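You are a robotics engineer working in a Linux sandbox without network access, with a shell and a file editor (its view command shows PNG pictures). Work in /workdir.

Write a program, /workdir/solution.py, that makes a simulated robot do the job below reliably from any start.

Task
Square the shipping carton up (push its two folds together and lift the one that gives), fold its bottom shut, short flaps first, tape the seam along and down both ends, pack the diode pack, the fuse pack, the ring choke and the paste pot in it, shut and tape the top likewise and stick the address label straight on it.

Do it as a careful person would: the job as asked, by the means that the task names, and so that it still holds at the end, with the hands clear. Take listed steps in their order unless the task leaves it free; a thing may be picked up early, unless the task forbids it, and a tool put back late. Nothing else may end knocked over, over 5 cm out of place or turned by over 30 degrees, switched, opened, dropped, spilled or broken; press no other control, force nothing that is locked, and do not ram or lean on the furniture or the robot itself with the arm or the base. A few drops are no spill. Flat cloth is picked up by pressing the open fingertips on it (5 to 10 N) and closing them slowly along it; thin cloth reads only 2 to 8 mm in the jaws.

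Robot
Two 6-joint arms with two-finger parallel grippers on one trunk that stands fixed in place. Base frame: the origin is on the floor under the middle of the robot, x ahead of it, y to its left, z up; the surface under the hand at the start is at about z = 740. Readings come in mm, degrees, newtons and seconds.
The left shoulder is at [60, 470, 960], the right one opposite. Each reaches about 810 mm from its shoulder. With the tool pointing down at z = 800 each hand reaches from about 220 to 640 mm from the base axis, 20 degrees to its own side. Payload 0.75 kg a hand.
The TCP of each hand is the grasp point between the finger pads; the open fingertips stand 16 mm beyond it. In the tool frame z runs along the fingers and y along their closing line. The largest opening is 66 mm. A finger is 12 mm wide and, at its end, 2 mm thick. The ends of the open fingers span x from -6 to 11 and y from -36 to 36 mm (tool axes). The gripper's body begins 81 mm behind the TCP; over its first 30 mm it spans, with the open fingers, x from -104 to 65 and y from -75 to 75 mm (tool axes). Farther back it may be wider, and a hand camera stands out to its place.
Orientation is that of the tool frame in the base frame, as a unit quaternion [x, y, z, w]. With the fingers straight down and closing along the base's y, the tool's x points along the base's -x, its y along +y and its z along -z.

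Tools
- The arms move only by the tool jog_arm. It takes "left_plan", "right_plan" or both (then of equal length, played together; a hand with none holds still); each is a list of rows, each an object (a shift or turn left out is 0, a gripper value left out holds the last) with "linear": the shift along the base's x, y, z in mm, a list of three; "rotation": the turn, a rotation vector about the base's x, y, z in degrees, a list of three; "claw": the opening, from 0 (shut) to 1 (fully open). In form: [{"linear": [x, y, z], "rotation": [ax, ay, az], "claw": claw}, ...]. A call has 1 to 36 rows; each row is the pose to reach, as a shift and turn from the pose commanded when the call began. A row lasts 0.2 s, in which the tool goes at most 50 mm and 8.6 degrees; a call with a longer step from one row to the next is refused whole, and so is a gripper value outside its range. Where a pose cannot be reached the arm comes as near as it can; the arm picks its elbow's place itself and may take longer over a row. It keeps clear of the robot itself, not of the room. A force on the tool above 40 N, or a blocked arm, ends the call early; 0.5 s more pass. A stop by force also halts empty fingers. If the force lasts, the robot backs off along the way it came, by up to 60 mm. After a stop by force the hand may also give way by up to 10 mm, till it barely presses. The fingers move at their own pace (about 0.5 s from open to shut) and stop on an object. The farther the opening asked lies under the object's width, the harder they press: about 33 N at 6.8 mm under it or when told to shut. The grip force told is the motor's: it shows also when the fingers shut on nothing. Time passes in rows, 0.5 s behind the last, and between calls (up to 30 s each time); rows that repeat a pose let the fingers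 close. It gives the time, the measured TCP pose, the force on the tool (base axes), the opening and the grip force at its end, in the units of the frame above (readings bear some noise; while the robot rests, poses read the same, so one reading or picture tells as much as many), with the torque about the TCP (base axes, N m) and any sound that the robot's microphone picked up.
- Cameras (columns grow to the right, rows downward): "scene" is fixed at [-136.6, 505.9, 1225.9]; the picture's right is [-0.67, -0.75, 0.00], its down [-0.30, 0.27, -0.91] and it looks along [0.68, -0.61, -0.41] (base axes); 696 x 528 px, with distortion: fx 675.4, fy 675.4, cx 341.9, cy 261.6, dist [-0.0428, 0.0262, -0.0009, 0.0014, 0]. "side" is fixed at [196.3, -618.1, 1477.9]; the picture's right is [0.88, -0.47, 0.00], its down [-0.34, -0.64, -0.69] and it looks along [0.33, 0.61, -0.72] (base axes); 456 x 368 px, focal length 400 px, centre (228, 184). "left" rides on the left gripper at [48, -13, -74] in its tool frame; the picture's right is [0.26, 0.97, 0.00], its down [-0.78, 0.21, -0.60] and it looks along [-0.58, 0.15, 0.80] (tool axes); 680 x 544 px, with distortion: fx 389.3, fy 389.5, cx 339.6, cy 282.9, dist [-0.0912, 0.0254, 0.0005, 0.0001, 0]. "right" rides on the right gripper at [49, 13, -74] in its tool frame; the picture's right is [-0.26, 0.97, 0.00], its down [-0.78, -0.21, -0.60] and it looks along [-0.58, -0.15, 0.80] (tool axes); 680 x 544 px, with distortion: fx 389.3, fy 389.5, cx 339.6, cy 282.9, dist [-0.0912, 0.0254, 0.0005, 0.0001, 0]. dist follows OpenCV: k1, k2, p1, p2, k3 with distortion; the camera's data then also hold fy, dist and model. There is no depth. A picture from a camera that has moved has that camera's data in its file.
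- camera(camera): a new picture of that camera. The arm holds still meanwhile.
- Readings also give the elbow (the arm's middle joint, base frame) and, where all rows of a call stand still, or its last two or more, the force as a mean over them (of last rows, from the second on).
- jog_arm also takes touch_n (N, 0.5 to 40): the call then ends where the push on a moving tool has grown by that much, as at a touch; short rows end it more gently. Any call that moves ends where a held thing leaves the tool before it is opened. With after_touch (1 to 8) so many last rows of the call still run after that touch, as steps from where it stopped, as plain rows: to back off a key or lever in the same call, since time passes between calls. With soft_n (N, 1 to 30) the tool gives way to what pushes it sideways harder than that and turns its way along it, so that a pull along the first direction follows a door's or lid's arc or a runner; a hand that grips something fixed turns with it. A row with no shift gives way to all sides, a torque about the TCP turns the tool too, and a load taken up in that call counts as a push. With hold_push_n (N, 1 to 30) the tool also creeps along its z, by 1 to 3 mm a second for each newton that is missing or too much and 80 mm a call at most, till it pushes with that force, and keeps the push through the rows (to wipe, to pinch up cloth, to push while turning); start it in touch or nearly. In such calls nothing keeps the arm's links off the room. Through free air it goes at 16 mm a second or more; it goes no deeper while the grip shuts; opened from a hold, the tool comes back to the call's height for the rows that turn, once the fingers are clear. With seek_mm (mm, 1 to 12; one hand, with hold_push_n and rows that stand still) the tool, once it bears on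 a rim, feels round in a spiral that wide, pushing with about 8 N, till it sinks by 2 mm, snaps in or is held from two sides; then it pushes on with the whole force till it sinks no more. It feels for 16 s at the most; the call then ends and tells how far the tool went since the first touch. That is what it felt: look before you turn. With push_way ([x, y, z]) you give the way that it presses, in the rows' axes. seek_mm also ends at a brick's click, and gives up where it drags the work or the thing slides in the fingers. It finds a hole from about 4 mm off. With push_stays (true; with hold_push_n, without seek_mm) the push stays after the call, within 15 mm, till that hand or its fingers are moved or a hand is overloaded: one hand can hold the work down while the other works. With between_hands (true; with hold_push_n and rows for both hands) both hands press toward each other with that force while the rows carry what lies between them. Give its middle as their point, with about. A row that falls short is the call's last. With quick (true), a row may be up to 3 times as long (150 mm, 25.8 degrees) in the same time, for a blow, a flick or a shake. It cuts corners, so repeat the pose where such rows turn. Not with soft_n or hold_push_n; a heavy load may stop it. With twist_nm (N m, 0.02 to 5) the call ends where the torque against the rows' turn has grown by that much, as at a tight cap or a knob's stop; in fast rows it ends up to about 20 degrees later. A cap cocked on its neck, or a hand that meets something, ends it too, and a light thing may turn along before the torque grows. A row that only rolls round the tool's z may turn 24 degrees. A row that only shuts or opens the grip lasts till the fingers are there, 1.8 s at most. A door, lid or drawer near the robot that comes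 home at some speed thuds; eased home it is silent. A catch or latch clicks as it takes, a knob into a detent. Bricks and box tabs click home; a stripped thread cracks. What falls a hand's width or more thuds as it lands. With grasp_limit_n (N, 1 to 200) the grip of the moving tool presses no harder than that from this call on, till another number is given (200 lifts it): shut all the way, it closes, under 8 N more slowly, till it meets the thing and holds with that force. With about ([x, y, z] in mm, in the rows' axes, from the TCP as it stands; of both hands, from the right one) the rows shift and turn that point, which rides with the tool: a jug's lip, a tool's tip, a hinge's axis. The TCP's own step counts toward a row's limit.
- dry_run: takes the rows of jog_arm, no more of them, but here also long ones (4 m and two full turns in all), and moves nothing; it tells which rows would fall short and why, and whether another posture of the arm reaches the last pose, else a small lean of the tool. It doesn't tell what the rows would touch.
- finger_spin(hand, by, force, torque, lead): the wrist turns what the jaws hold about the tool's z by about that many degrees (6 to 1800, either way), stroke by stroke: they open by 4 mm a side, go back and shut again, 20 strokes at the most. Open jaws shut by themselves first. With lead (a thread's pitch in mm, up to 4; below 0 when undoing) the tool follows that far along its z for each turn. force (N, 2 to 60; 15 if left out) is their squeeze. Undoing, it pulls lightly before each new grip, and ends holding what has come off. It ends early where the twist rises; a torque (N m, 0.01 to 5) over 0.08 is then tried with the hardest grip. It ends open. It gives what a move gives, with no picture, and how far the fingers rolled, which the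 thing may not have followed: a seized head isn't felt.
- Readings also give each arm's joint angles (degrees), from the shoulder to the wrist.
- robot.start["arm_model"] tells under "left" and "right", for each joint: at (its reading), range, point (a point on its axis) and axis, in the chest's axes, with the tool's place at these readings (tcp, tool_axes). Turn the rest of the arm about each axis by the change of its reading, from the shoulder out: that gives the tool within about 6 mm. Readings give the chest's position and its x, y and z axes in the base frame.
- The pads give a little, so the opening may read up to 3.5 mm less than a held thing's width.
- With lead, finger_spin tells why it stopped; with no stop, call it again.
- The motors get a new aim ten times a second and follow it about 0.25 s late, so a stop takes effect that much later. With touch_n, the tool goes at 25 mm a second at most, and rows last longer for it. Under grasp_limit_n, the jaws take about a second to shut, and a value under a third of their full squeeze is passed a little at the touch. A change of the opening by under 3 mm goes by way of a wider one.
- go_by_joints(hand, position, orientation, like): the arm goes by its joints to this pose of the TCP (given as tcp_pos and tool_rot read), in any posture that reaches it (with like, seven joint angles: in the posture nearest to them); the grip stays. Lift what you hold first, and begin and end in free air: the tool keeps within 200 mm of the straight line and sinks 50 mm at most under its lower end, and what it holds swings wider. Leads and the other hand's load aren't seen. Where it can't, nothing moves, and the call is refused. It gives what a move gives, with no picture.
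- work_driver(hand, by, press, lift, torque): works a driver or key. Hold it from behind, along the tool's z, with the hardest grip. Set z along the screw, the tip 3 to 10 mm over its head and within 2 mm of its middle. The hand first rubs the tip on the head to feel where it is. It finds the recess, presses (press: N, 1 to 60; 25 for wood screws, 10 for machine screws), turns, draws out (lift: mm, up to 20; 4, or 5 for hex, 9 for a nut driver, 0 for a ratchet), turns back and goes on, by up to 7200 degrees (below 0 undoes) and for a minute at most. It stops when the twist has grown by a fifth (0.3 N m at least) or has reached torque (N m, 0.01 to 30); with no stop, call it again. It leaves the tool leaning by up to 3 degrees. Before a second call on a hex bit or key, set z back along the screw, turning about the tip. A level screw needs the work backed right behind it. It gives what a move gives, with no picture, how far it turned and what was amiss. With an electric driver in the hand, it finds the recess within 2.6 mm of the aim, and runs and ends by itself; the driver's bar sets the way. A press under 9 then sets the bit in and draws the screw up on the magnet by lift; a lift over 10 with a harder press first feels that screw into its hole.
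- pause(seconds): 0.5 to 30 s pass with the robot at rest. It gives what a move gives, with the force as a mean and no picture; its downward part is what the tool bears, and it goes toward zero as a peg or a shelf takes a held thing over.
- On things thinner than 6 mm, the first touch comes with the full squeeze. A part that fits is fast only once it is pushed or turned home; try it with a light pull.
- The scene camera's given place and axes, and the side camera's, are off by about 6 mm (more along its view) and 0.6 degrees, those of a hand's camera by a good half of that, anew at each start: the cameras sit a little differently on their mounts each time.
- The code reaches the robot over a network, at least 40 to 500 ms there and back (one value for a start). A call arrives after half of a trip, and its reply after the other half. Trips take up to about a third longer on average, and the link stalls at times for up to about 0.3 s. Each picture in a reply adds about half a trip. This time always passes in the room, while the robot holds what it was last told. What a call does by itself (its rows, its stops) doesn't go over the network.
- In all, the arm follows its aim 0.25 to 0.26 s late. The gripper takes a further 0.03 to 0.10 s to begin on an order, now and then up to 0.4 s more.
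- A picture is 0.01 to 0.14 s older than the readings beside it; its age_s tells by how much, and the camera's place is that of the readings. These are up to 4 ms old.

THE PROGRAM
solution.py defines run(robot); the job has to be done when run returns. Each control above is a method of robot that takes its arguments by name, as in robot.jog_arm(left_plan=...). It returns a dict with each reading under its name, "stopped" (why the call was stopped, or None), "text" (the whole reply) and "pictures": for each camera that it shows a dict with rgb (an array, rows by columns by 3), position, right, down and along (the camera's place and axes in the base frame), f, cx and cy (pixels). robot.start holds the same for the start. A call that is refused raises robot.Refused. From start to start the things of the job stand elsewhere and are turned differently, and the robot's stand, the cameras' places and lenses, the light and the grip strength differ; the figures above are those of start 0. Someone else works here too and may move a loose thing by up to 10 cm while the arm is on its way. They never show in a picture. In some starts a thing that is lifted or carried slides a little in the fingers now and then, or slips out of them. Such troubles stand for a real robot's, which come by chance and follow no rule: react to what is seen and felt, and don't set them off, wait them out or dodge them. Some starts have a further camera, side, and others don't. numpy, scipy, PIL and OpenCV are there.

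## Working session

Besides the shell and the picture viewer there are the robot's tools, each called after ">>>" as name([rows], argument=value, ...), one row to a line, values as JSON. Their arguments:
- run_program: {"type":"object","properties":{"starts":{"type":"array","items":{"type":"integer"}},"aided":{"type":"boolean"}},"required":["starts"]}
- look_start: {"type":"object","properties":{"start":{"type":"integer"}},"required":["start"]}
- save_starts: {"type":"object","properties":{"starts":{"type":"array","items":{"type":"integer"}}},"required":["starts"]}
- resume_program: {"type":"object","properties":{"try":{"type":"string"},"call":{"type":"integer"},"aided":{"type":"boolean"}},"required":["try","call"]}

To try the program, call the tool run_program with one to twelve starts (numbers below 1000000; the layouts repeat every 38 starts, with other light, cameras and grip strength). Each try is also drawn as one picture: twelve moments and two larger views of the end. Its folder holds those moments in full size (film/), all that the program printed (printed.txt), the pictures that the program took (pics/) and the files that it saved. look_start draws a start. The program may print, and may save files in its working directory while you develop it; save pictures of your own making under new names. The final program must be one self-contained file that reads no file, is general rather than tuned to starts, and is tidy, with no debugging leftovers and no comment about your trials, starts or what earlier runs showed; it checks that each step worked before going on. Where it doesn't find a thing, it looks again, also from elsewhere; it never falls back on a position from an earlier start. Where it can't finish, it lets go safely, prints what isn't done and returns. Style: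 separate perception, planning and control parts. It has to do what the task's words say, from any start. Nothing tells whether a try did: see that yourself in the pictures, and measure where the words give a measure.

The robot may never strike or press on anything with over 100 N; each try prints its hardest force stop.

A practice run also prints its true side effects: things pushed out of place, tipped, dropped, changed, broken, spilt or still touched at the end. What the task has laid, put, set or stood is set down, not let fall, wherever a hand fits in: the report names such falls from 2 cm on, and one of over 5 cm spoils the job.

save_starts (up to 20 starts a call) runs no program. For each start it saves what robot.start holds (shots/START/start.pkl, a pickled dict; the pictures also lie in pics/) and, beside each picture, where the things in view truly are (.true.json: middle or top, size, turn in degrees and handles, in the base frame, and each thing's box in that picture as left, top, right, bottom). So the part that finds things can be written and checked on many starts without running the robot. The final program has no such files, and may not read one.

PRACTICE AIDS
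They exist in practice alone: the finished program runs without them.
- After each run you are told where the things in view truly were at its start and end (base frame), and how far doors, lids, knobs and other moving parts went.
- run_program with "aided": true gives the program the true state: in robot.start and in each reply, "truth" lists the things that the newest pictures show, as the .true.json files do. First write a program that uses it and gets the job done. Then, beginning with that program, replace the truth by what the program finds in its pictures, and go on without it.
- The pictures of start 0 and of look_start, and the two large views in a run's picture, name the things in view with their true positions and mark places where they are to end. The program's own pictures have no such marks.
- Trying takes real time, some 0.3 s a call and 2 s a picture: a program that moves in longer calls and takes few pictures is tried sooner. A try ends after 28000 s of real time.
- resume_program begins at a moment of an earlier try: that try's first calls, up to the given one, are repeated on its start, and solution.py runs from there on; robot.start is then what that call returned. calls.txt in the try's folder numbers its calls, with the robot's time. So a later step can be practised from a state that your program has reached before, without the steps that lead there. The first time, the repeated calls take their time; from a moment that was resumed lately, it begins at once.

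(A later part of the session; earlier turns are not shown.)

```bash
cd /workdir && sed -n 312,332p prog/d_stages.py; sed -n 1,370p prog/f_job.py
```

```text
        return start.at(start.frame @ pose(rot_y(angle))).on(scene.table)

    found = []
    for way in (90, -90):
        if tumbled(carton, way).frame[2, 2] < 0.5:
            found.append(best_place(tumbled(carton, way), (), scores, 0))
    return max(found, key=lambda pair: pair[0])[1]


def plan_pinch(scene, way):
    """The right hand holds an upright long flap and draws the carton along the way."""
    def tool(value, carton):
        side, stance = value
        return carton.frame @ pose(stance, (0, side * (WIDTH + BOARD) / 2, LONG_HINGE + FLAP - 15))

    options = [(cost, (side, stance)) for side in (-1, 1) for azimuth in (0, 180)
               for cost, stance in stances((azimuth,), (0, 20, 35), (0, 180))]
    return plan_hands(scene, [(carton,) for carton in way], way, Wish('right', tool, options, 30))


def reaching_scores(scene, start, goal):
from e_control import *


# ======================================================================================
# The job. Every step looks, plans, acts and checks, and can be begun again from any state.
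# ======================================================================================

REST = (20, -20, 120, 0, 70, 20)
CALIBRATION_POSTURES = {
    'left': ((50, 34, 76, -86, 25, -122), (51, 32, 71, -15, 49, 25), (66, 44, 76, -100, 72, -11), (56, 43, 68, -72, 40, 74),
             (51, 16, 82, 14, 26, 121), (29, -32, 134, 48, 27, 21), (80, 1, 135, -90, 63, 12)),
    'right': ((64, 37, 84, -82, 68, -112), (47, 29, 73, -55, 62, -12), (58, 42, 69, -65, 51, 120), (35, 25, 72, 10, 63, 24),
              (-6, 2, 111, 73, 48, 64), (44, -35, 154, -77, 22, 5), (65, -29, 144, -107, 35, -111))}
VIEWPOINTS = ((0, 1), (35, 0.9), (-35, 1.25), (10, 1.6), (60, 1.1))    # swing round the thing, and share of the distance
GOOD_FIT, TRIES = 0.5, 5
NO_PUSH = wrench()


class Moved(Trouble):
    """A thing is no longer where it was seen."""


class Eyes:
    """Takes the cameras to the things and keeps the scene up to date."""

    def __init__(self, rig, scene):
        self.rig, self.scene = rig, scene
        self.other_states = ()

    def look(self, hand, point, swing=0, elevation=52, distance=340, steady=False):
        """A list with one view of the point, or an empty one if the camera cannot get there."""
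        rig = self.rig
        plan = plan_look(self.scene, hand, rig[hand].mount, rig[OTHER[hand]].balls(), point,
                         toward_shoulder(hand, point) + swing, elevation, distance, steady)
        if plan.score < 0 or rig[hand].held:
            return []
        rig.travel(hand, plan.tools[hand](), FULL_GAP, hold=2)
        return [rig.picture(hand)]

    def find(self, name, near, hands, reach=130, swing=180, rise=0, distance=340, wanted=2, views=()):
        """The frame of a rigid thing, and the views that showed it."""
        views = list(views)
        for (side, far), hand in zip(VIEWPOINTS, itertools.cycle(hands)):
            views += self.look(hand, apply(near, LOOKS[name].centre), side, 66, distance * far)
            frame, quality = locate(views[-2:], name, near, reach, swing, rise)
            if quality > LOOKS[name].good_fit:
                if len(views) >= wanted:
                    return frame, views
                near = frame
        raise Trouble(f'the {name} was not found')

    def confirm(self, hand, name, frame):
        """Looks once more from where the hand stands, just before it takes the thing."""
        found, quality = locate([self.rig.picture(hand)], name, frame, 0)
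        if quality < 0.6 * LOOKS[name].good_fit or np.linalg.norm(apply(found, LOOKS[name].centre) - apply(frame, LOOKS[name].centre)) > 9:
            raise Moved(f'the {name} is not where it was seen')

    def see_carton(self, hands=HANDS, flaps=()):
        """Finds the carton anew; returns the views."""
        scene = self.scene
        for swing, far in VIEWPOINTS[:4]:
            views = [view for hand in hands for view in self.look(hand, scene.carton.middle, swing, 52, 420 * far)]
            fits = [locate_carton(views, state, flaps) for state in (scene.carton, *self.other_states)]
            carton, quality = max(fits, key=lambda found: found[1])
            if quality > GOOD_FIT:
                scene.carton, self.other_states = carton, ()
                return views
        raise Trouble('the carton was not found')

    def see_inside(self, name):
        """Whether a look from above shows the good in the carton."""
        carton = self.scene.carton
        views = self.look('right', carton.middle, 0, 90, 280, steady=True)
        plane = [(x, y, GOODS[name][2] - SHORT_HINGE) for x in range(-96, 97, 4) for y in range(-66, 67, 4)]
        return bool(views) and share_of(views, LOOKS[name].colour, apply(carton.frame, plane)) > 0.015

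    def confirm_carton(self, *hands):
        if any(disagreement(self.rig.picture(hand), self.scene.carton) > 0.1 for hand in hands):
            raise Moved('the carton is not where it was seen')


class Job:
    def __init__(self, robot):
        self.scene = Scene()
        self.rig = Rig(robot, self.scene)
        self.eyes = Eyes(self.rig, self.scene)
        self.tries = 0
        self.wary = True
        self.gun_home = None
        self.taped = self.label_laid = False

    def stages(self):
        def closing(end):
            return [(f'folding the short {end} flaps', self.fold_short_flaps),
                    (f'folding the long {end} flaps', self.fold_long_flaps), (f'taping the {end}', self.tape)]

        return [('calibrating the cameras', self.calibrate), ('finding the things', self.survey),
                ('opening the carton', self.open_carton), ('squaring the carton', self.overbend),
                ('standing the carton up', self.stand_up), *closing('bottom'), ('turning the carton over', self.turn_over),
                *((f'packing the {name}', functools.partial(self.pack, name)) for name in GOODS),
                *closing('top'), ('sticking the label on', self.stick_label)]

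    def attempt(self, stage):
        """Does a step; after trouble the hands are drawn back, the carton is found anew and it is tried again."""
        self.tries, surprises = 0, 0
        for attempt in itertools.count():
            self.wary = surprises < 2
            try:
                if attempt:
                    self.recover()
                return stage()
            except Moved as trouble:
                print(trouble)
                surprises += 1
            except (Trouble, self.rig.robot.Refused) as trouble:
                print(trouble)
                self.tries += 1
                if self.tries >= TRIES:
                    raise Trouble(trouble) from trouble

    # ---- Common moves

    def rest(self, *hands):
        for hand in hands:
            self.rig.travel(hand, REST)

    def approach(self, poses, gaps, back=STANDOFF, check=True):
        """Brings the hands along their fingers to poses by the carton, after a last look at it."""
        for hand, tool in poses.items():
            self.rig.travel(hand, backed(tool, back), gaps[hand], hold=1)
        if check and self.wary:
            self.eyes.confirm_carton(*poses)
        self.rig.move(step=15, hold=1, **poses)
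        self.rig.settle(*poses)

    def leave(self, *hands, back=STANDOFF):
        self.rig.move(step=15, pushes=dict.fromkeys(hands, NO_PUSH), **{hand: backed(self.rig[hand].goal, back) for hand in hands})

    def withdraw(self):
        """Frees both hands from whatever they touch, keeping what they carry."""
        rig = self.rig
        for hand in HANDS[::-1]:
            arm = rig[hand]
            if arm.held and not holds(arm):
                self.scene.lose(arm.held[0], arm.tool @ inverse(arm.held[1]))
                arm.release()
            if not arm.held:
                arm.ease()
                rig.stay(3, gaps={hand: min(arm.gap + 14, FULL_GAP) if arm.gap > arm.opening + 1 else arm.opening})
            for _ in range(4):
                goal = plan_retreat(self.scene, hand, arm.goal, arm.opening, arm.load, rig[OTHER[hand]].balls())
                if goal is None:
                    break
                rig.move(step=12, **{hand: goal})

    def recover(self):
        self.withdraw()
        if self.rig['right'].held and self.rig['right'].held[0] == 'gun':
            self.return_gun()
        carton = self.scene.carton
        if carton is not None and self.scene.gun is not None:
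            self.eyes.see_carton(flaps=(2, 3) if carton.standing else ())

    def give_up(self):
        """Sets down what the hands hold and takes them away."""
        self.withdraw()
        for hand in HANDS:
            if self.rig[hand].held:
                self.return_gun() if self.rig[hand].held[0] == 'gun' else self.set_aside(hand)
        self.rest(*HANDS)

    # ---- Getting to know the room

    def calibrate(self):
        rig, views = self.rig, {hand: [] for hand in HANDS}
        self.rest('right')
        for hand in HANDS:
            for posture in CALIBRATION_POSTURES[hand]:
                rig.travel(hand, posture + rig.rng.uniform(-1, 1, 6) * (3, 0, 0, 6, 6, 12) * (self.tries > 0), hold=3)
                views[hand].append(rig.picture(hand))
            self.rest(hand)
        found, spots, doubt = calibrate(views['left'] + views['right'])
        if doubt > 0.6:
            raise Trouble('the pictures do not agree')
        self.scene.card = find_card(spots, self.scene.table)
        for hand in HANDS:
            rig[hand].recalibrate(*found[hand], table_tint(views[hand]))

    def find_feeder(self, near, reach):
        scene = self.scene
        scene.label, views = self.eyes.find('label', near, ('left',), reach, 50, 3, 300)
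        scene.feeder = scene.label @ pose(None, (26, 0, -FEEDER_SIZE[2]))
        return views

    def survey(self):
        scene, eyes = self.scene, self.eyes
        views = self.find_feeder(flat_pose(350, 130, scene.table + FEEDER_SIZE[2], 0), 200)
        scene.table = scene.feeder[2, 3]
        scene.tray, over_tray = eyes.find('tray', flat_pose(575, 190, scene.table, 0), ('left',), 170)
        for name in GOODS:
            near = shifted(scene.tray, TRAY_FLOOR * Z)
            frame, quality = locate(over_tray, name, near, 95)
            scene.goods[name] = frame if quality > LOOKS[name].good_fit else eyes.find(name, near, ('left',), 110, distance=260)[0]
        middle, over_carton = eyes.find('flat carton', flat_pose(460, -160, scene.table, -90), HANDS, 180, distance=420)
        gun, over_gun = eyes.find('gun', flat_pose(625, -540, scene.table + GUN_HALF, 0), ('right',), 180, 40, distance=400)
        scene.edge = find_edge(views + over_carton + over_gun, scene.table)
        scene.carton, scene.gun = flat_carton(giving_way(over_carton, middle)), gun

    # ---- Moving the carton

    def bring(self, scores, seeds):
        """Moves the carton until it stands where scores(scene, carton) are good."""
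        scene = self.scene
        for moving in (3, 6, 9, 12, 12, 12):
            start = scene.carton
            score, goal = best_place(start, seeds, lambda there: itertools.chain(scores(scene, there), reaching_scores(scene, start, there)), moving)
            if score < 0:
                raise Trouble('there is no room for the carton')
            if goal is start:
                return start
            self.drag(goal) if start.skew < 45 else self.draw(goal) if start.pinchable else self.carry(goal)
            self.eyes.see_carton()
            seeds = [(*goal.middle[:2], yaw_of(goal.frame))]
        raise Trouble('the carton does not go where it is led')

    def drag(self, goal):
        """Slides the flat carton toward the goal: with both hands, or without a turn with the right one alone."""
        rig, scene = self.rig, self.scene
        _, way = best_slide(scene, scene.carton, goal)
        straight = slides(scene.carton, scene.carton.moved(goal.middle - scene.carton.middle, 0))[0]
        for way, hands in [(way[:count], HANDS) for count in (7, 5, 3)] + [(straight[:count], ('right',)) for count in (7, 5, 3)]:
            plan = plan_drag(scene, way, hands)
            if min(plan.score, passage(scene, way)) > 0:
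                break
        else:
            raise Trouble('the flat carton is out of reach')
        self.approach({hand: shifted(tool, 12 * Z) for hand, tool in plan.poses(way[0]).items()}, dict.fromkeys(hands, 0))
        rig.move(step=5, hold=2, pushes=dict.fromkeys(hands, -11 * Z), **plan.poses(way[0]))
        for before, after in itertools.pairwise(way[::2]):
            goals = plan.poses(after)
            rig.stay(2, pushes={hand: 5 * unit((goals[hand] - plan.tools[hand](before))[:3, 3] + 1e-6 * Z) - 11 * Z for hand in hands})
            rig.move(step=8, hold=1, **goals)
        scene.carton = way[-1]
        rig.move(step=6, pushes=dict.fromkeys(hands, NO_PUSH), **{hand: shifted(rig[hand].tool, 12 * Z) for hand in hands})
        self.leave(*hands)

    def draw(self, goal):
        """Leads the open carton over the bench by a long flap."""
        rig, scene = self.rig, self.scene
        _, way = best_slide(scene, scene.carton, goal)
        plan = plan_pinch(scene, way)
        self.rest('left')
        self.approach(plan.poses(way[0]), {'right': 30})
        rig.stay(4, gaps={'right': 0})
        if rig['right'].gap < 0.8:
            rig.stay(2, gaps={'right': 30})
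            raise Trouble('the fingers missed the flap')
        rig.move(step=14, turning=4, hold=2, right=[shifted(plan.tools['right'](carton), Z) for carton in way])
        scene.carton = goal
        rig.stay(3, gaps={'right': 26})
        self.leave('right')

    def carry(self, goal):
        """Takes the carton between both hands to the goal."""
        rig, scene = self.rig, self.scene
        start = scene.carton
        plan, way = plan_carry(scene, start, goal), carry_way(scene, start, goal)
        if plan.score < 0:
            raise Trouble('the hands cannot carry the carton there')
        grip, *_ = squeeze_frame(start, goal)

        def squeeze(carton):
            across = (carton.frame @ grip)[:3, 0]
            return {hand: -SIDE[hand] * (5 if start.loose else 7) * across for hand in HANDS}

        self.approach(plan.poses(start, 20), dict.fromkeys(HANDS, 0), 30)
        rig.move(step=8, **plan.poses(start, 0))
        rig.stay(4, pushes=squeeze(start))
        self.eyes.other_states = (start, goal)
        for part in (way[1:6], way[6:10], way[10:-1]):
            rig.move(step=12, pushes=squeeze(part[-1]), **plan.ways([(carton, 0) for carton in part]))
            scene.carton = min((start, goal), key=lambda state: apart(state.frame, part[-1].frame)[1])
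        rig.move(step=4, hold=2, **plan.poses(goal.at(shifted(goal.frame, -2 * Z)), 0))
        scene.carton = goal
        rig.move(step=6, pushes=dict.fromkeys(HANDS, NO_PUSH), **plan.poses(goal, 20))
        self.leave(*HANDS, back=30)

    # ---- Squaring up

    def open_carton(self):
        rig, scene = self.rig, self.scene
        if scene.carton.skew > 12:
            return
        scene.carton = replace(scene.carton, skew=FLAT)
        carton = self.bring(squaring_scores, grid((400, 450, 500), (-90, -150, -210, -270), (-90, -70, -110)))
        plan, along = plan_opening(scene, carton), carton.footing()[:3, 0]
        self.approach({hand: shifted(tool, Z * (scene.table + 6 - lowest(tool))) for hand, tool in plan.poses(FLAT, 12).items()},
                      dict.fromkeys(HANDS, 0), 30)
        rig.feel_down(*HANDS)
        level = {hand: lowest(rig[hand].tool) - scene.table for hand in HANDS}
        level['right'] += (0, 1.2, -1, 2, 0)[self.tries]

        def poses(skew, out):
            return {hand: shifted(tool, Z * (level[hand] - (hand == 'left'))) for hand, tool in plan.poses(skew, out).items()}

        def pushes(force):
            return {'left': 0.75 * force * along, 'right': -force * along}

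        def span():
            return np.linalg.norm(apply(rig['left'].tool, FINGERTIP) - apply(rig['right'].tool, FINGERTIP))

        force = (17, 17, 19, 19, 15)[self.tries]
        rig.move(step=4, hold=1, **poses(FLAT, 9))
        rig.settle('right', within=0.8)
        rig.move(step=4, hold=1, **poses(FLAT, 0))
        rig.stay(8, pushes=pushes(force))
        flat_span = span()
        for skew in (10, 25):
            rig.move(step=5, hold=1, **poses(skew, 0))
        if span() > flat_span - 3.5:
            rig.move(step=8, **poses(FLAT, 0))
            rig.move(step=4, pushes=pushes(0), **poses(FLAT, 12))
            raise Trouble('the fold did not give')
        for skew, share in ((35, 0.85), (45, 0.68), (55, 0.45), (60, 0.35)):
            rig.move(step=8, pushes=pushes(share * force), **poses(skew, 0))
        rig.move(step=12, pushes=pushes(0), **{hand: [poses(45, 2)[hand], poses(20, 20)[hand]] for hand in HANDS})
        scene.table += (level['left'] + level['right']) / 2
        scene.carton = replace(carton, skew=21).on(scene.table)
        self.leave(*HANDS, back=30)
        self.eyes.see_carton()
        if scene.carton.skew <= 12:
            raise Trouble('the carton fell flat again')

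    def overbend(self):
        """Bends the walls past the square, so that they spring back to it."""
        rig, scene = self.rig, self.scene
        self.open_carton()
        carton = scene.carton
        if carton.skew < 85:
            plan = plan_overbend(scene, carton)
            if plan.score < -14:
                raise Trouble('the hands cannot reach the opened carton')
            footing, wall = carton.footing(), plan.tools['right']
            first = max(10, carton.skew - 12)
            pin = plan.tools['left'](first, 165, BOARD)
            self.approach({'left': shifted(pin, 5 * Z), 'right': wall(first, 165, BOARD)}, dict.fromkeys(HANDS, 0), 35)
            rig.move(step=6, hold=1, pushes={'left': -14 * Z}, left=pin, right=wall(first, 150, BOARD))
            arc = [(angle, 133, max(BOARD, 20 - (angle - first - 10) / 3)) for angle in np.arange(first + 15, 136, 5)]
            rig.move(step=12, right=[wall(*station) for station in arc])
            rig.move(step=6, pushes={'right': -3 * footing[:3, :3] @ unit(X + Z)}, right=wall(141, 133, BOARD))
            rig.wait(10)
            rig.move(step=12, pushes={'right': NO_PUSH}, right=[wall(angle, 133, BOARD) for angle in range(130, 70, -10)] + [wall(60, 150, 30)])
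            scene.carton = replace(carton, skew=90)
            self.leave(*HANDS)
            self.eyes.see_carton()
        if scene.carton.skew < 85:
            raise Trouble('the carton is not square yet')

    def stand_up(self):
        scene = self.scene
        if scene.carton.lying:
            self.overbend()
            start = scene.carton = scene.carton.skewed(90)
            _, goal = best_place(stood_up(scene, start), grid((380, 430, 480), (-60, -120, -180), (-90,)),
                                 lambda there: itertools.chain(short_flap_scores(scene, there), [plan_carry(scene, start, there).score]), 0)
            self.carry(goal)
            self.eyes.see_carton()
        if not scene.carton.standing:
            raise Trouble('the carton does not stand on its flaps')
```

```bash
cd /workdir && sed -n 371,729p prog/f_job.py
```

```text
    def turn_over(self):
        """Two quarter turns, end over end."""
        scene = self.scene
        for _ in range(3):
            if scene.carton.frame[2, 2] < -0.5:
                scene.carton = Carton(scene.carton.frame @ pose(rot_y(180)), up=UPRIGHT, down=SHUT)
                self.taped = False
            if scene.carton.up == UPRIGHT:
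                return
            self.carry(plan_tumble(scene, scene.carton))
            self.eyes.see_carton()
        raise Trouble('the carton did not turn over')

    # ---- Folding

    def fold_short_flaps(self):
        rig, scene = self.rig, self.scene
        carton = self.bring(short_flap_scores, grid((380, 430, 480), (-60, -120, -180), (-90, -70, -110)))
        plan = plan_short_flaps(scene, carton)
        self.approach(plan.poses(0, 20), dict.fromkeys(HANDS, 0))
        rig.move(step=6, **plan.poses(0, 0))
        for first, last, force in ((0, 30, 2), (30, 60, 3), (60, 90, 4), (90, 120, 4), (120, 142.5, 4)):
            rig.move(pushes={hand: -force * carton.flap(SHORT_FLAP[hand], last)[:3, 0] for hand in HANDS},
                     **plan.ways([(angle, 0) for angle in np.arange(first + 7.5, last + 1, 7.5)]))
        rig.wait(12)
        rig.move(pushes=dict.fromkeys(HANDS, NO_PUSH), **plan.ways([(angle, 0) for angle in np.arange(135, 59, -7.5)]))
        scene.carton = replace(carton.skewed(90), up=(73, 73, 0, 0))
        self.leave(*HANDS, back=60)
        self.eyes.see_carton(flaps=(0, 1))
        if min(scene.carton.up[:2]) < 50:
            raise Trouble('a short flap sprang back')
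        scene.carton = replace(scene.carton, up=(73, 73, 0, 0))

    def fold_long_flap(self, hand, tool, forces, bracing):
        """Folds the hand's long flap flat, while the other hand bears down with the force bracing."""
        rig, carton, first = self.rig, self.scene.carton, 0
        rig.move(step=6, **{hand: tool(0)})
        for last, force in forces:
            normal = carton.flap(LONG_FLAP[hand], last)[:3, 0]
            rig.move(pushes={hand: -force * normal, OTHER[hand]: force * normal * (1, 1, 0) - bracing * Z},
                     **{hand: [tool(angle) for angle in np.arange(first + 7.5, last + 1, 7.5)], OTHER[hand]: rig[OTHER[hand]].goal})
            first = last
        rig.stay(3, pushes={hand: -14 * Z})
        if lowest(rig[hand].tool) > carton.top + 12:
            raise Trouble('a long flap does not go down')

    def fold_long_flaps(self):
        rig, scene = self.rig, self.scene
        if min(scene.carton.up[2:]) < 32:
            carton = self.bring(long_flap_scores, grid((370, 420, 470), (-70, -120, -170), (0, -20, 20)))
            first = plan_first_long_flap(scene, carton)
            spread, fold = first.tools['right'], first.tools['left']
            rig.travel('right', spread(0, 0, 130), 46)
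            self.approach({'left': fold(0, 20, 0)}, {'left': 0})
            rig.move(step=12, hold=1, right=spread(0, 0, 47))
            rig.settle('right')
            rig.stay(3, gaps={'right': 53})
            rig.move(step=3, pushes={'right': -7 * Z}, right=spread(0, 0, 37))
            rig.move(step=3, gaps={'right': 48}, pushes={'right': -4 * Z}, right=spread(0, 0, 22))
            self.fold_long_flap('left', lambda angle: fold(angle, 0, 0), ((30, 3), (60, 4), (97.5, 8)), 3)
            scene.carton = replace(carton, up=(90, 90, 90, 0))
            rig.stay(3, gaps={'right': 30}, pushes={'right': NO_PUSH})
            rig.move(right=spread(0, 0, 140))
            second = plan_second_long_flap(scene, carton, rig['left'].goal).tools['right']
            self.approach({'right': second(0, 20)}, {'right': 0}, check=False)
            self.fold_long_flap('right', lambda angle: second(angle, 0), ((15, 2), (30, 3), (60, 4), (97.5, 8)), 14)
            rig.wait(12)
            back = np.arange(90, 40, -7.5)
            rig.move(pushes=dict.fromkeys(HANDS, NO_PUSH), left=[fold(angle, 0, 0) for angle in back], right=[second(angle, 0) for angle in back])
            scene.carton = replace(carton, up=(88, 88, 52, 52))
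            self.leave(*HANDS, back=60)
            self.eyes.see_carton(flaps=(2, 3))
        if min(scene.carton.up[2:]) < 32:
            raise Trouble('a long flap sprang back')

    # ---- Taping

    def fetch_gun(self):
        """Raises the gun, stands it on its roller to take its handle deeper into the jaws, and lifts it."""
        rig, scene, arm = self.rig, self.scene, self.rig['right']
        scene.gun, _ = self.eyes.find('gun', scene.gun, ('right',), swing=180 if self.gun_home is not None else 40, distance=330, wanted=1)
        plan = plan_raising(scene, scene.gun)
        if plan.score < 0:
            raise Trouble('the gun cannot be raised where it lies')
        raised = plan.tools['right']
        rig.travel('right', backed(raised(0, 0, SHALLOW_GRIP), 80), 48, hold=2)
        if self.wary:
            self.eyes.confirm('right', 'gun', scene.gun)
        rig.move(step=15, hold=1, right=raised(0, 0, SHALLOW_GRIP))
        rig.settle('right')
        self.gun_home = scene.gun if self.gun_home is None else self.gun_home
        self.close('right', 'gun', SHALLOW_GRIP)
        for shares, force in ((np.arange(1, 7) / 16, 2), (np.arange(7, 17) / 16, 3)):
            rig.move(pushes={'right': force * Z}, right=[raised(share, 0, SHALLOW_GRIP) for share in shares])
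        rig.move(hold=2, pushes={'right': Z}, right=raised(1, BALANCED, SHALLOW_GRIP))
        rig.stay(3, gaps={'right': 29}, pushes={'right': NO_PUSH})
        rig.settle('right')
        rig.move(step=5, hold=2, right=raised(1, BALANCED, DEEP_GRIP))
        self.close('right', 'gun', DEEP_GRIP)
        hanging = shifted(raised(1, 5, DEEP_GRIP), 45 * Z)
        rig.move(step=12, pushes={'right': gun_wrench(hanging, 0 * Z)}, right=hanging)
        self.check_hold(arm)

    def return_gun(self):
        rig, scene, arm = self.rig, self.scene, self.rig['right']
        raised, grip = plan_raising(scene, self.gun_home).tools['right'], arm.held[1]
        over = shifted(raised(1, 0, grip), 45 * Z)
        if arm.goal[2, 3] > over[2, 3] - 20:
            rig.move(right=gun_way(scene, arm.goal, over, arm.load))
        last = 0.075 * (grip[2, 3] < SHALLOW_GRIP[2, 3])
        upright = min(1, np.degrees(np.arcsin(-(arm.goal @ inverse(grip))[2, 0].clip(-1, 0))) / 88)
        for shares, force in ((np.linspace(upright, upright * 0.4, 10), 4), (np.linspace(upright * 0.4, last, 7), 1.5)):
            rig.move(step=15, pushes={'right': force * Z}, right=[raised(share, 0, grip) for share in shares])
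        rig.stay(4, gaps={'right': 46}, pushes={'right': NO_PUSH})
        arm.release()
        scene.gun = self.gun_home
        self.leave('right', back=80)
        scene.gun, _ = self.eyes.find('gun', scene.gun, ('right',), distance=330, wanted=1)
        distance, angle = apart(scene.gun, self.gun_home)
        if distance > 35 or angle > 20:
            raise Trouble('the gun is not back in its place')
        self.gun_home = None

    def press_top(self, bracing):
        """The left hand comes down on the long flaps and keeps them shut."""
        rig, carton = self.rig, self.scene.carton
        spot = plan_pressing(self.scene, carton, plan_taping(self.scene, carton), bracing).tools['left']()
        rig.travel('left', shifted(spot, (30 if bracing else 70) * Z), 0 if bracing else FULL_GAP, hold=1)
        if not bracing:
            if self.wary:
                self.eyes.confirm_carton('left')
            rig.settle('left')
        rig.move(step=6, hold=3, pushes={'left': (-15 if bracing else -22) * Z}, left=spot)
        if lowest(rig['left'].tool) > carton.top + 7:
            raise Trouble('the long flaps do not lie flat')

    def roll_tape(self):
        rig, scene, arm = self.rig, self.scene, self.rig['right']
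        carton = scene.carton
        gun, ahead = plan_taping(scene, carton).tools['right'], seam_frame(carton)[:3, 0]

        def roll(force, *stations, step=5, hold=0):
            rig.move(step, 3, hold, pushes={'right': gun_wrench(gun(*stations[-1]), force)}, right=[gun(*station) for station in stations])
            self.check_hold(arm)

        rig.move(right=gun_way(scene, arm.goal, gun(-140, -35, 0, 110), arm.load))
        roll(0 * Z, (-135, -35, 0), step=20, hold=1)
        rig.settle('right')
        rig.heard = ''
        for force in (4, 6, 7, 8, 9):
            roll(force * ahead, (-116, -35, 0), hold=2)
            if 'rip' in rig.heard and force >= 6:
                break
        roll(force * ahead, (-116, 6, 0), step=4)
        if 'rip' not in rig.heard:
            raise Trouble('the tape does not take')
        roll(0 * Z, (-112, 26, 0), step=3)
        roll(0 * Z, (-92, 24, 0), step=3)
        roll(-8 * Z, (-92, 13, 0), step=3, hold=1)
        roll(-8 * Z, (-5, 13, 0), step=6)
        rig.move(step=10, pushes={'left': NO_PUSH}, left=[rig['left'].goal] + [shifted(rig['left'].goal, 50 * Z + 10 * ahead)])
        self.press_top(bracing=True)
        roll(-6 * Z, (50, 13, 0.5))
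        roll(-5 * Z, (100, 13, 1))
        roll(0 * Z, (115, 18, 1), (129, 9, 1), (129, -14, 1), step=4)
        roll(-7 * ahead, (116, -14, 1), step=3, hold=2)
        roll(-7 * ahead, (116, -44, 1), step=3)
        roll(-2 * ahead, (116, -44, 0.3))
        roll(0 * Z, (150, -30, 0.3), (170, 60, 0.1), step=15)

    def tape(self):
        rig, scene = self.rig, self.scene
        if not self.taped:
            self.fold_long_flaps()
            self.bring(taping_scores, grid((370, 420), (-70, -120, -170), (0,)))
            self.press_top(bracing=False)
            scene.carton = replace(scene.carton, up=SHUT)
            self.eyes.see_carton(('right',))
            self.fetch_gun()
            self.roll_tape()
            self.taped = True
            self.leave('left', back=60)
        elif self.gun_home is not None:
            self.fetch_gun()
        if rig['right'].held:
            self.return_gun()
        views = self.eyes.see_carton(flaps=(2, 3))
        if min(scene.carton.up[2:]) < 75 or share_of(views, tape_colour, apply(seam_frame(scene.carton), np.outer(np.linspace(-90, 90, 40), X))) < 0.7:
            self.taped = False
            raise Trouble('the seam is not taped shut')
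        scene.carton = replace(scene.carton, up=SHUT)

    # ---- Packing

    def close(self, hand, name, grip):
        """Shuts the jaws on a thing, which from then on rides with the hand."""
        arm = self.rig[hand]
        self.rig.stay(5, gaps={hand: 0})
        arm.hold(name, grip)
        if not holds(arm):
            arm.release()
            self.rig.stay(3, gaps={hand: FULL_GAP})
            raise Trouble(f'the fingers missed the {name}')
        self.scene.take(name)

    @staticmethod
    def check_hold(arm):
        if not holds(arm):
            raise Trouble(f'the {arm.held[0]} slipped from the fingers')

    def find_good(self, hand, name):
        """Looks for the good where it was, on the tray or on the bench."""
        scene = self.scene
        frame, _ = self.eyes.find(name, scene.goods[name], (hand,), 125, distance=240, wanted=1)
        if abs(scene.floor_at(frame[:3, 3]) - frame[2, 3]) > 2:
            frame[2, 3] = scene.floor_at(frame[:3, 3])
            frame, _ = self.eyes.find(name, frame, (hand,), 30, distance=240, wanted=1)
        scene.goods[name] = frame

    def take(self, hand, name, grips):
        rig, scene = self.rig, self.scene
        plan, grip = plan_taking(scene, hand, name, scene.goods[name], grips)
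        if plan.score < 0:
            raise Trouble(f'the {name} is out of reach')
        tool = plan.tools[hand]
        rig.travel(hand, backed(tool(0), 55), taking_gap(name), hold=2)
        if self.wary:
            self.eyes.confirm(hand, name, scene.goods[name])
        rig.settle(hand)
        rig.move(step=10, hold=1, **{hand: tool(0)})
        rig.settle(hand)
        self.close(hand, name, grip)
        rig.move(step=12, **{hand: tool(50)})
        self.check_hold(rig[hand])

    def set_aside(self, hand):
        """Sets the held thing down where both hands can reach it."""
        rig, scene, arm = self.rig, self.scene, self.rig[hand]
        name, grip = arm.held
        plan = plan_handover(scene, name, [(0, grip)], hand)
        if plan.score < 0:
            raise Trouble(f'there is no room to set the {name} down')
        tool = plan.tools[hand]
        rig.travel(hand, tool(50))
        rig.move(step=8, hold=2, **{hand: tool(-2)})
        self.check_hold(arm)
        rig.stay(4, gaps={hand: taking_gap(name)})
        arm.release()
        scene.lose(name, tool(0) @ inverse(grip))
        self.leave(hand, back=55)

    def fetch_good(self, name):
        """Gets the good into the right hand, by way of the left one if it lies too far off."""
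        rig, scene, grips = self.rig, self.scene, [(0, packing_grip(name))]
        if not rig['left'].held:
            self.bring(functools.partial(packing_scores, names=list(scene.goods)), grid((400, 460, 520), (-220, -280, -340), (0, -45, -90)))
            if plan_taking(scene, 'right', name, scene.goods[name], grips)[0].score < 0:
                self.rest('right')
                self.find_good('left', name)
                self.take('left', name, handover_grips(scene, name))
        if rig['left'].held:
            self.set_aside('left')
        self.rest('left')
        self.find_good('right', name)
        self.take('right', name, grips)

    def put_in(self, name):
        rig, arm = self.rig, self.rig['right']
        plan = plan_placing(self.scene, self.scene.carton, name)
        if plan.score < 0:
            self.set_aside('right')
            raise Trouble('the hand cannot reach into the carton')
        tool = plan.tools['right']
        rig.travel('right', tool(170), hold=2)
        if self.wary:
            self.eyes.confirm_carton('right')
        rig.settle('right')
        rig.move(step=12, hold=1, right=tool(36))
        rig.move(step=6, turning=3, hold=2, right=[tool(16), tool(0)])
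        self.check_hold(arm)
        rig.stay(4, gaps={'right': GOODS[name][1] + 7})
        arm.release()
        rig.move(step=12, turning=4, right=[tool(16), tool(36), tool(170)])

    def pack(self, name):
        rig, scene = self.rig, self.scene
        if name in scene.goods and scene.carton.covers(scene.goods[name][:3, 3]):
            scene.take(name)
        if name in scene.goods or rig['left'].held:
            self.fetch_good(name)
        if rig['right'].held:
            self.put_in(name)
        self.eyes.see_carton(('right',))
        if not self.eyes.see_inside(name):
            raise Trouble(f'the {name} is not in the carton')

    # ---- Labelling

    def peel_label(self):
        rig, scene = self.rig, self.scene
        self.find_feeder(scene.label, 120)
        plan = plan_peeling(scene)
        if plan.score < 0:
            raise Trouble('the label is out of reach')
        tool = plan.tools['left']()
        rig.travel('left', backed(tool, 45), 26, hold=2)
        if self.wary:
            self.eyes.confirm('left', 'label', scene.label)
        rig.move(step=6, hold=1, left=tool)
        rig.settle('left')
        self.close('left', 'label', inverse(scene.label) @ tool)
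        rig.move(step=10, left=[shifted(tool, 20 * Z - 5 * scene.feeder[:3, 0]), shifted(tool, 80 * Z), shifted(tool, 170 * Z)])

    def stick_label(self):
        rig, scene = self.rig, self.scene
        if not self.label_laid:
            if not rig['left'].held:
                self.bring(labelling_scores, grid((380, 430, 480), (-70, -130, -190), (0, -25, -50)))
                self.rest('right')
                self.peel_label()
            plan = plan_laying(scene, scene.carton)
            lay, dab = (lambda *station: plan.tools['left'](station, None)), (lambda *spot: plan.tools['right'](None, spot))
            rig.travel('right', dab(70, -70, 60), 0, hold=1)
            rig.move(left=[shifted(lay(-40, 110, 40), 50 * Z), lay(-20, 110, 40)])
            if self.wary:
                self.eyes.confirm_carton('right')
            rig.settle('left')
            rig.move(step=5, hold=2, left=[lay(*station) for station in ((-12, 76, 40), (-22, 58, 38), (-34, 35, 36), (-41, 15, 35), (-42, 7, 35))])
            rig.move(step=10, right=[dab(40, 0, 30), dab(40, 0, 1)])
            rig.stay(4, pushes={'right': -8 * Z})
            rig.stay(4, gaps={'left': 10})
            rig['left'].release()
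            self.label_laid = True
            rig.move(step=4, left=lay(-75, 14, 35))
            rig.move(left=lay(-110, 70, 35))
            for last, spot in itertools.pairwise(((40, 0), (0, 0), (-44, 0), (-44, 25), (-44, -25), (0, -25), (44, -25), (44, 25), (0, 25))):
                rig.move(step=12, pushes={'right': NO_PUSH}, right=dab(*last, 14))
                rig.move(step=12, right=[dab(*spot, 14), dab(*spot, 2)])
                rig.move(hold=2, pushes={'right': -6 * Z}, right=dab(*spot, 0))
            rig.move(step=12, pushes={'right': NO_PUSH}, right=dab(*spot, 60))
        views = self.eyes.see_carton()
        found, quality = locate(views, 'label', label_place(scene.carton), 60, 40)
        if quality < GOOD_FIT or abs(wrap(yaw_of(found) - yaw_of(scene.carton.frame), 180)) > 10:
            raise Trouble('the label does not sit straight on the carton')
        self.rest(*HANDS)


def run(robot):
    job = Job(robot)
    stages = job.stages()
    for index, (name, stage) in enumerate(stages):
        try:
            job.attempt(stage)
        except Trouble:
            print('Not done:', ', '.join(name for name, _ in stages[index:]))
            with contextlib.suppress(Trouble, robot.Refused):
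                job.give_up()
            return
    print('The carton is packed, taped and labelled.')
```

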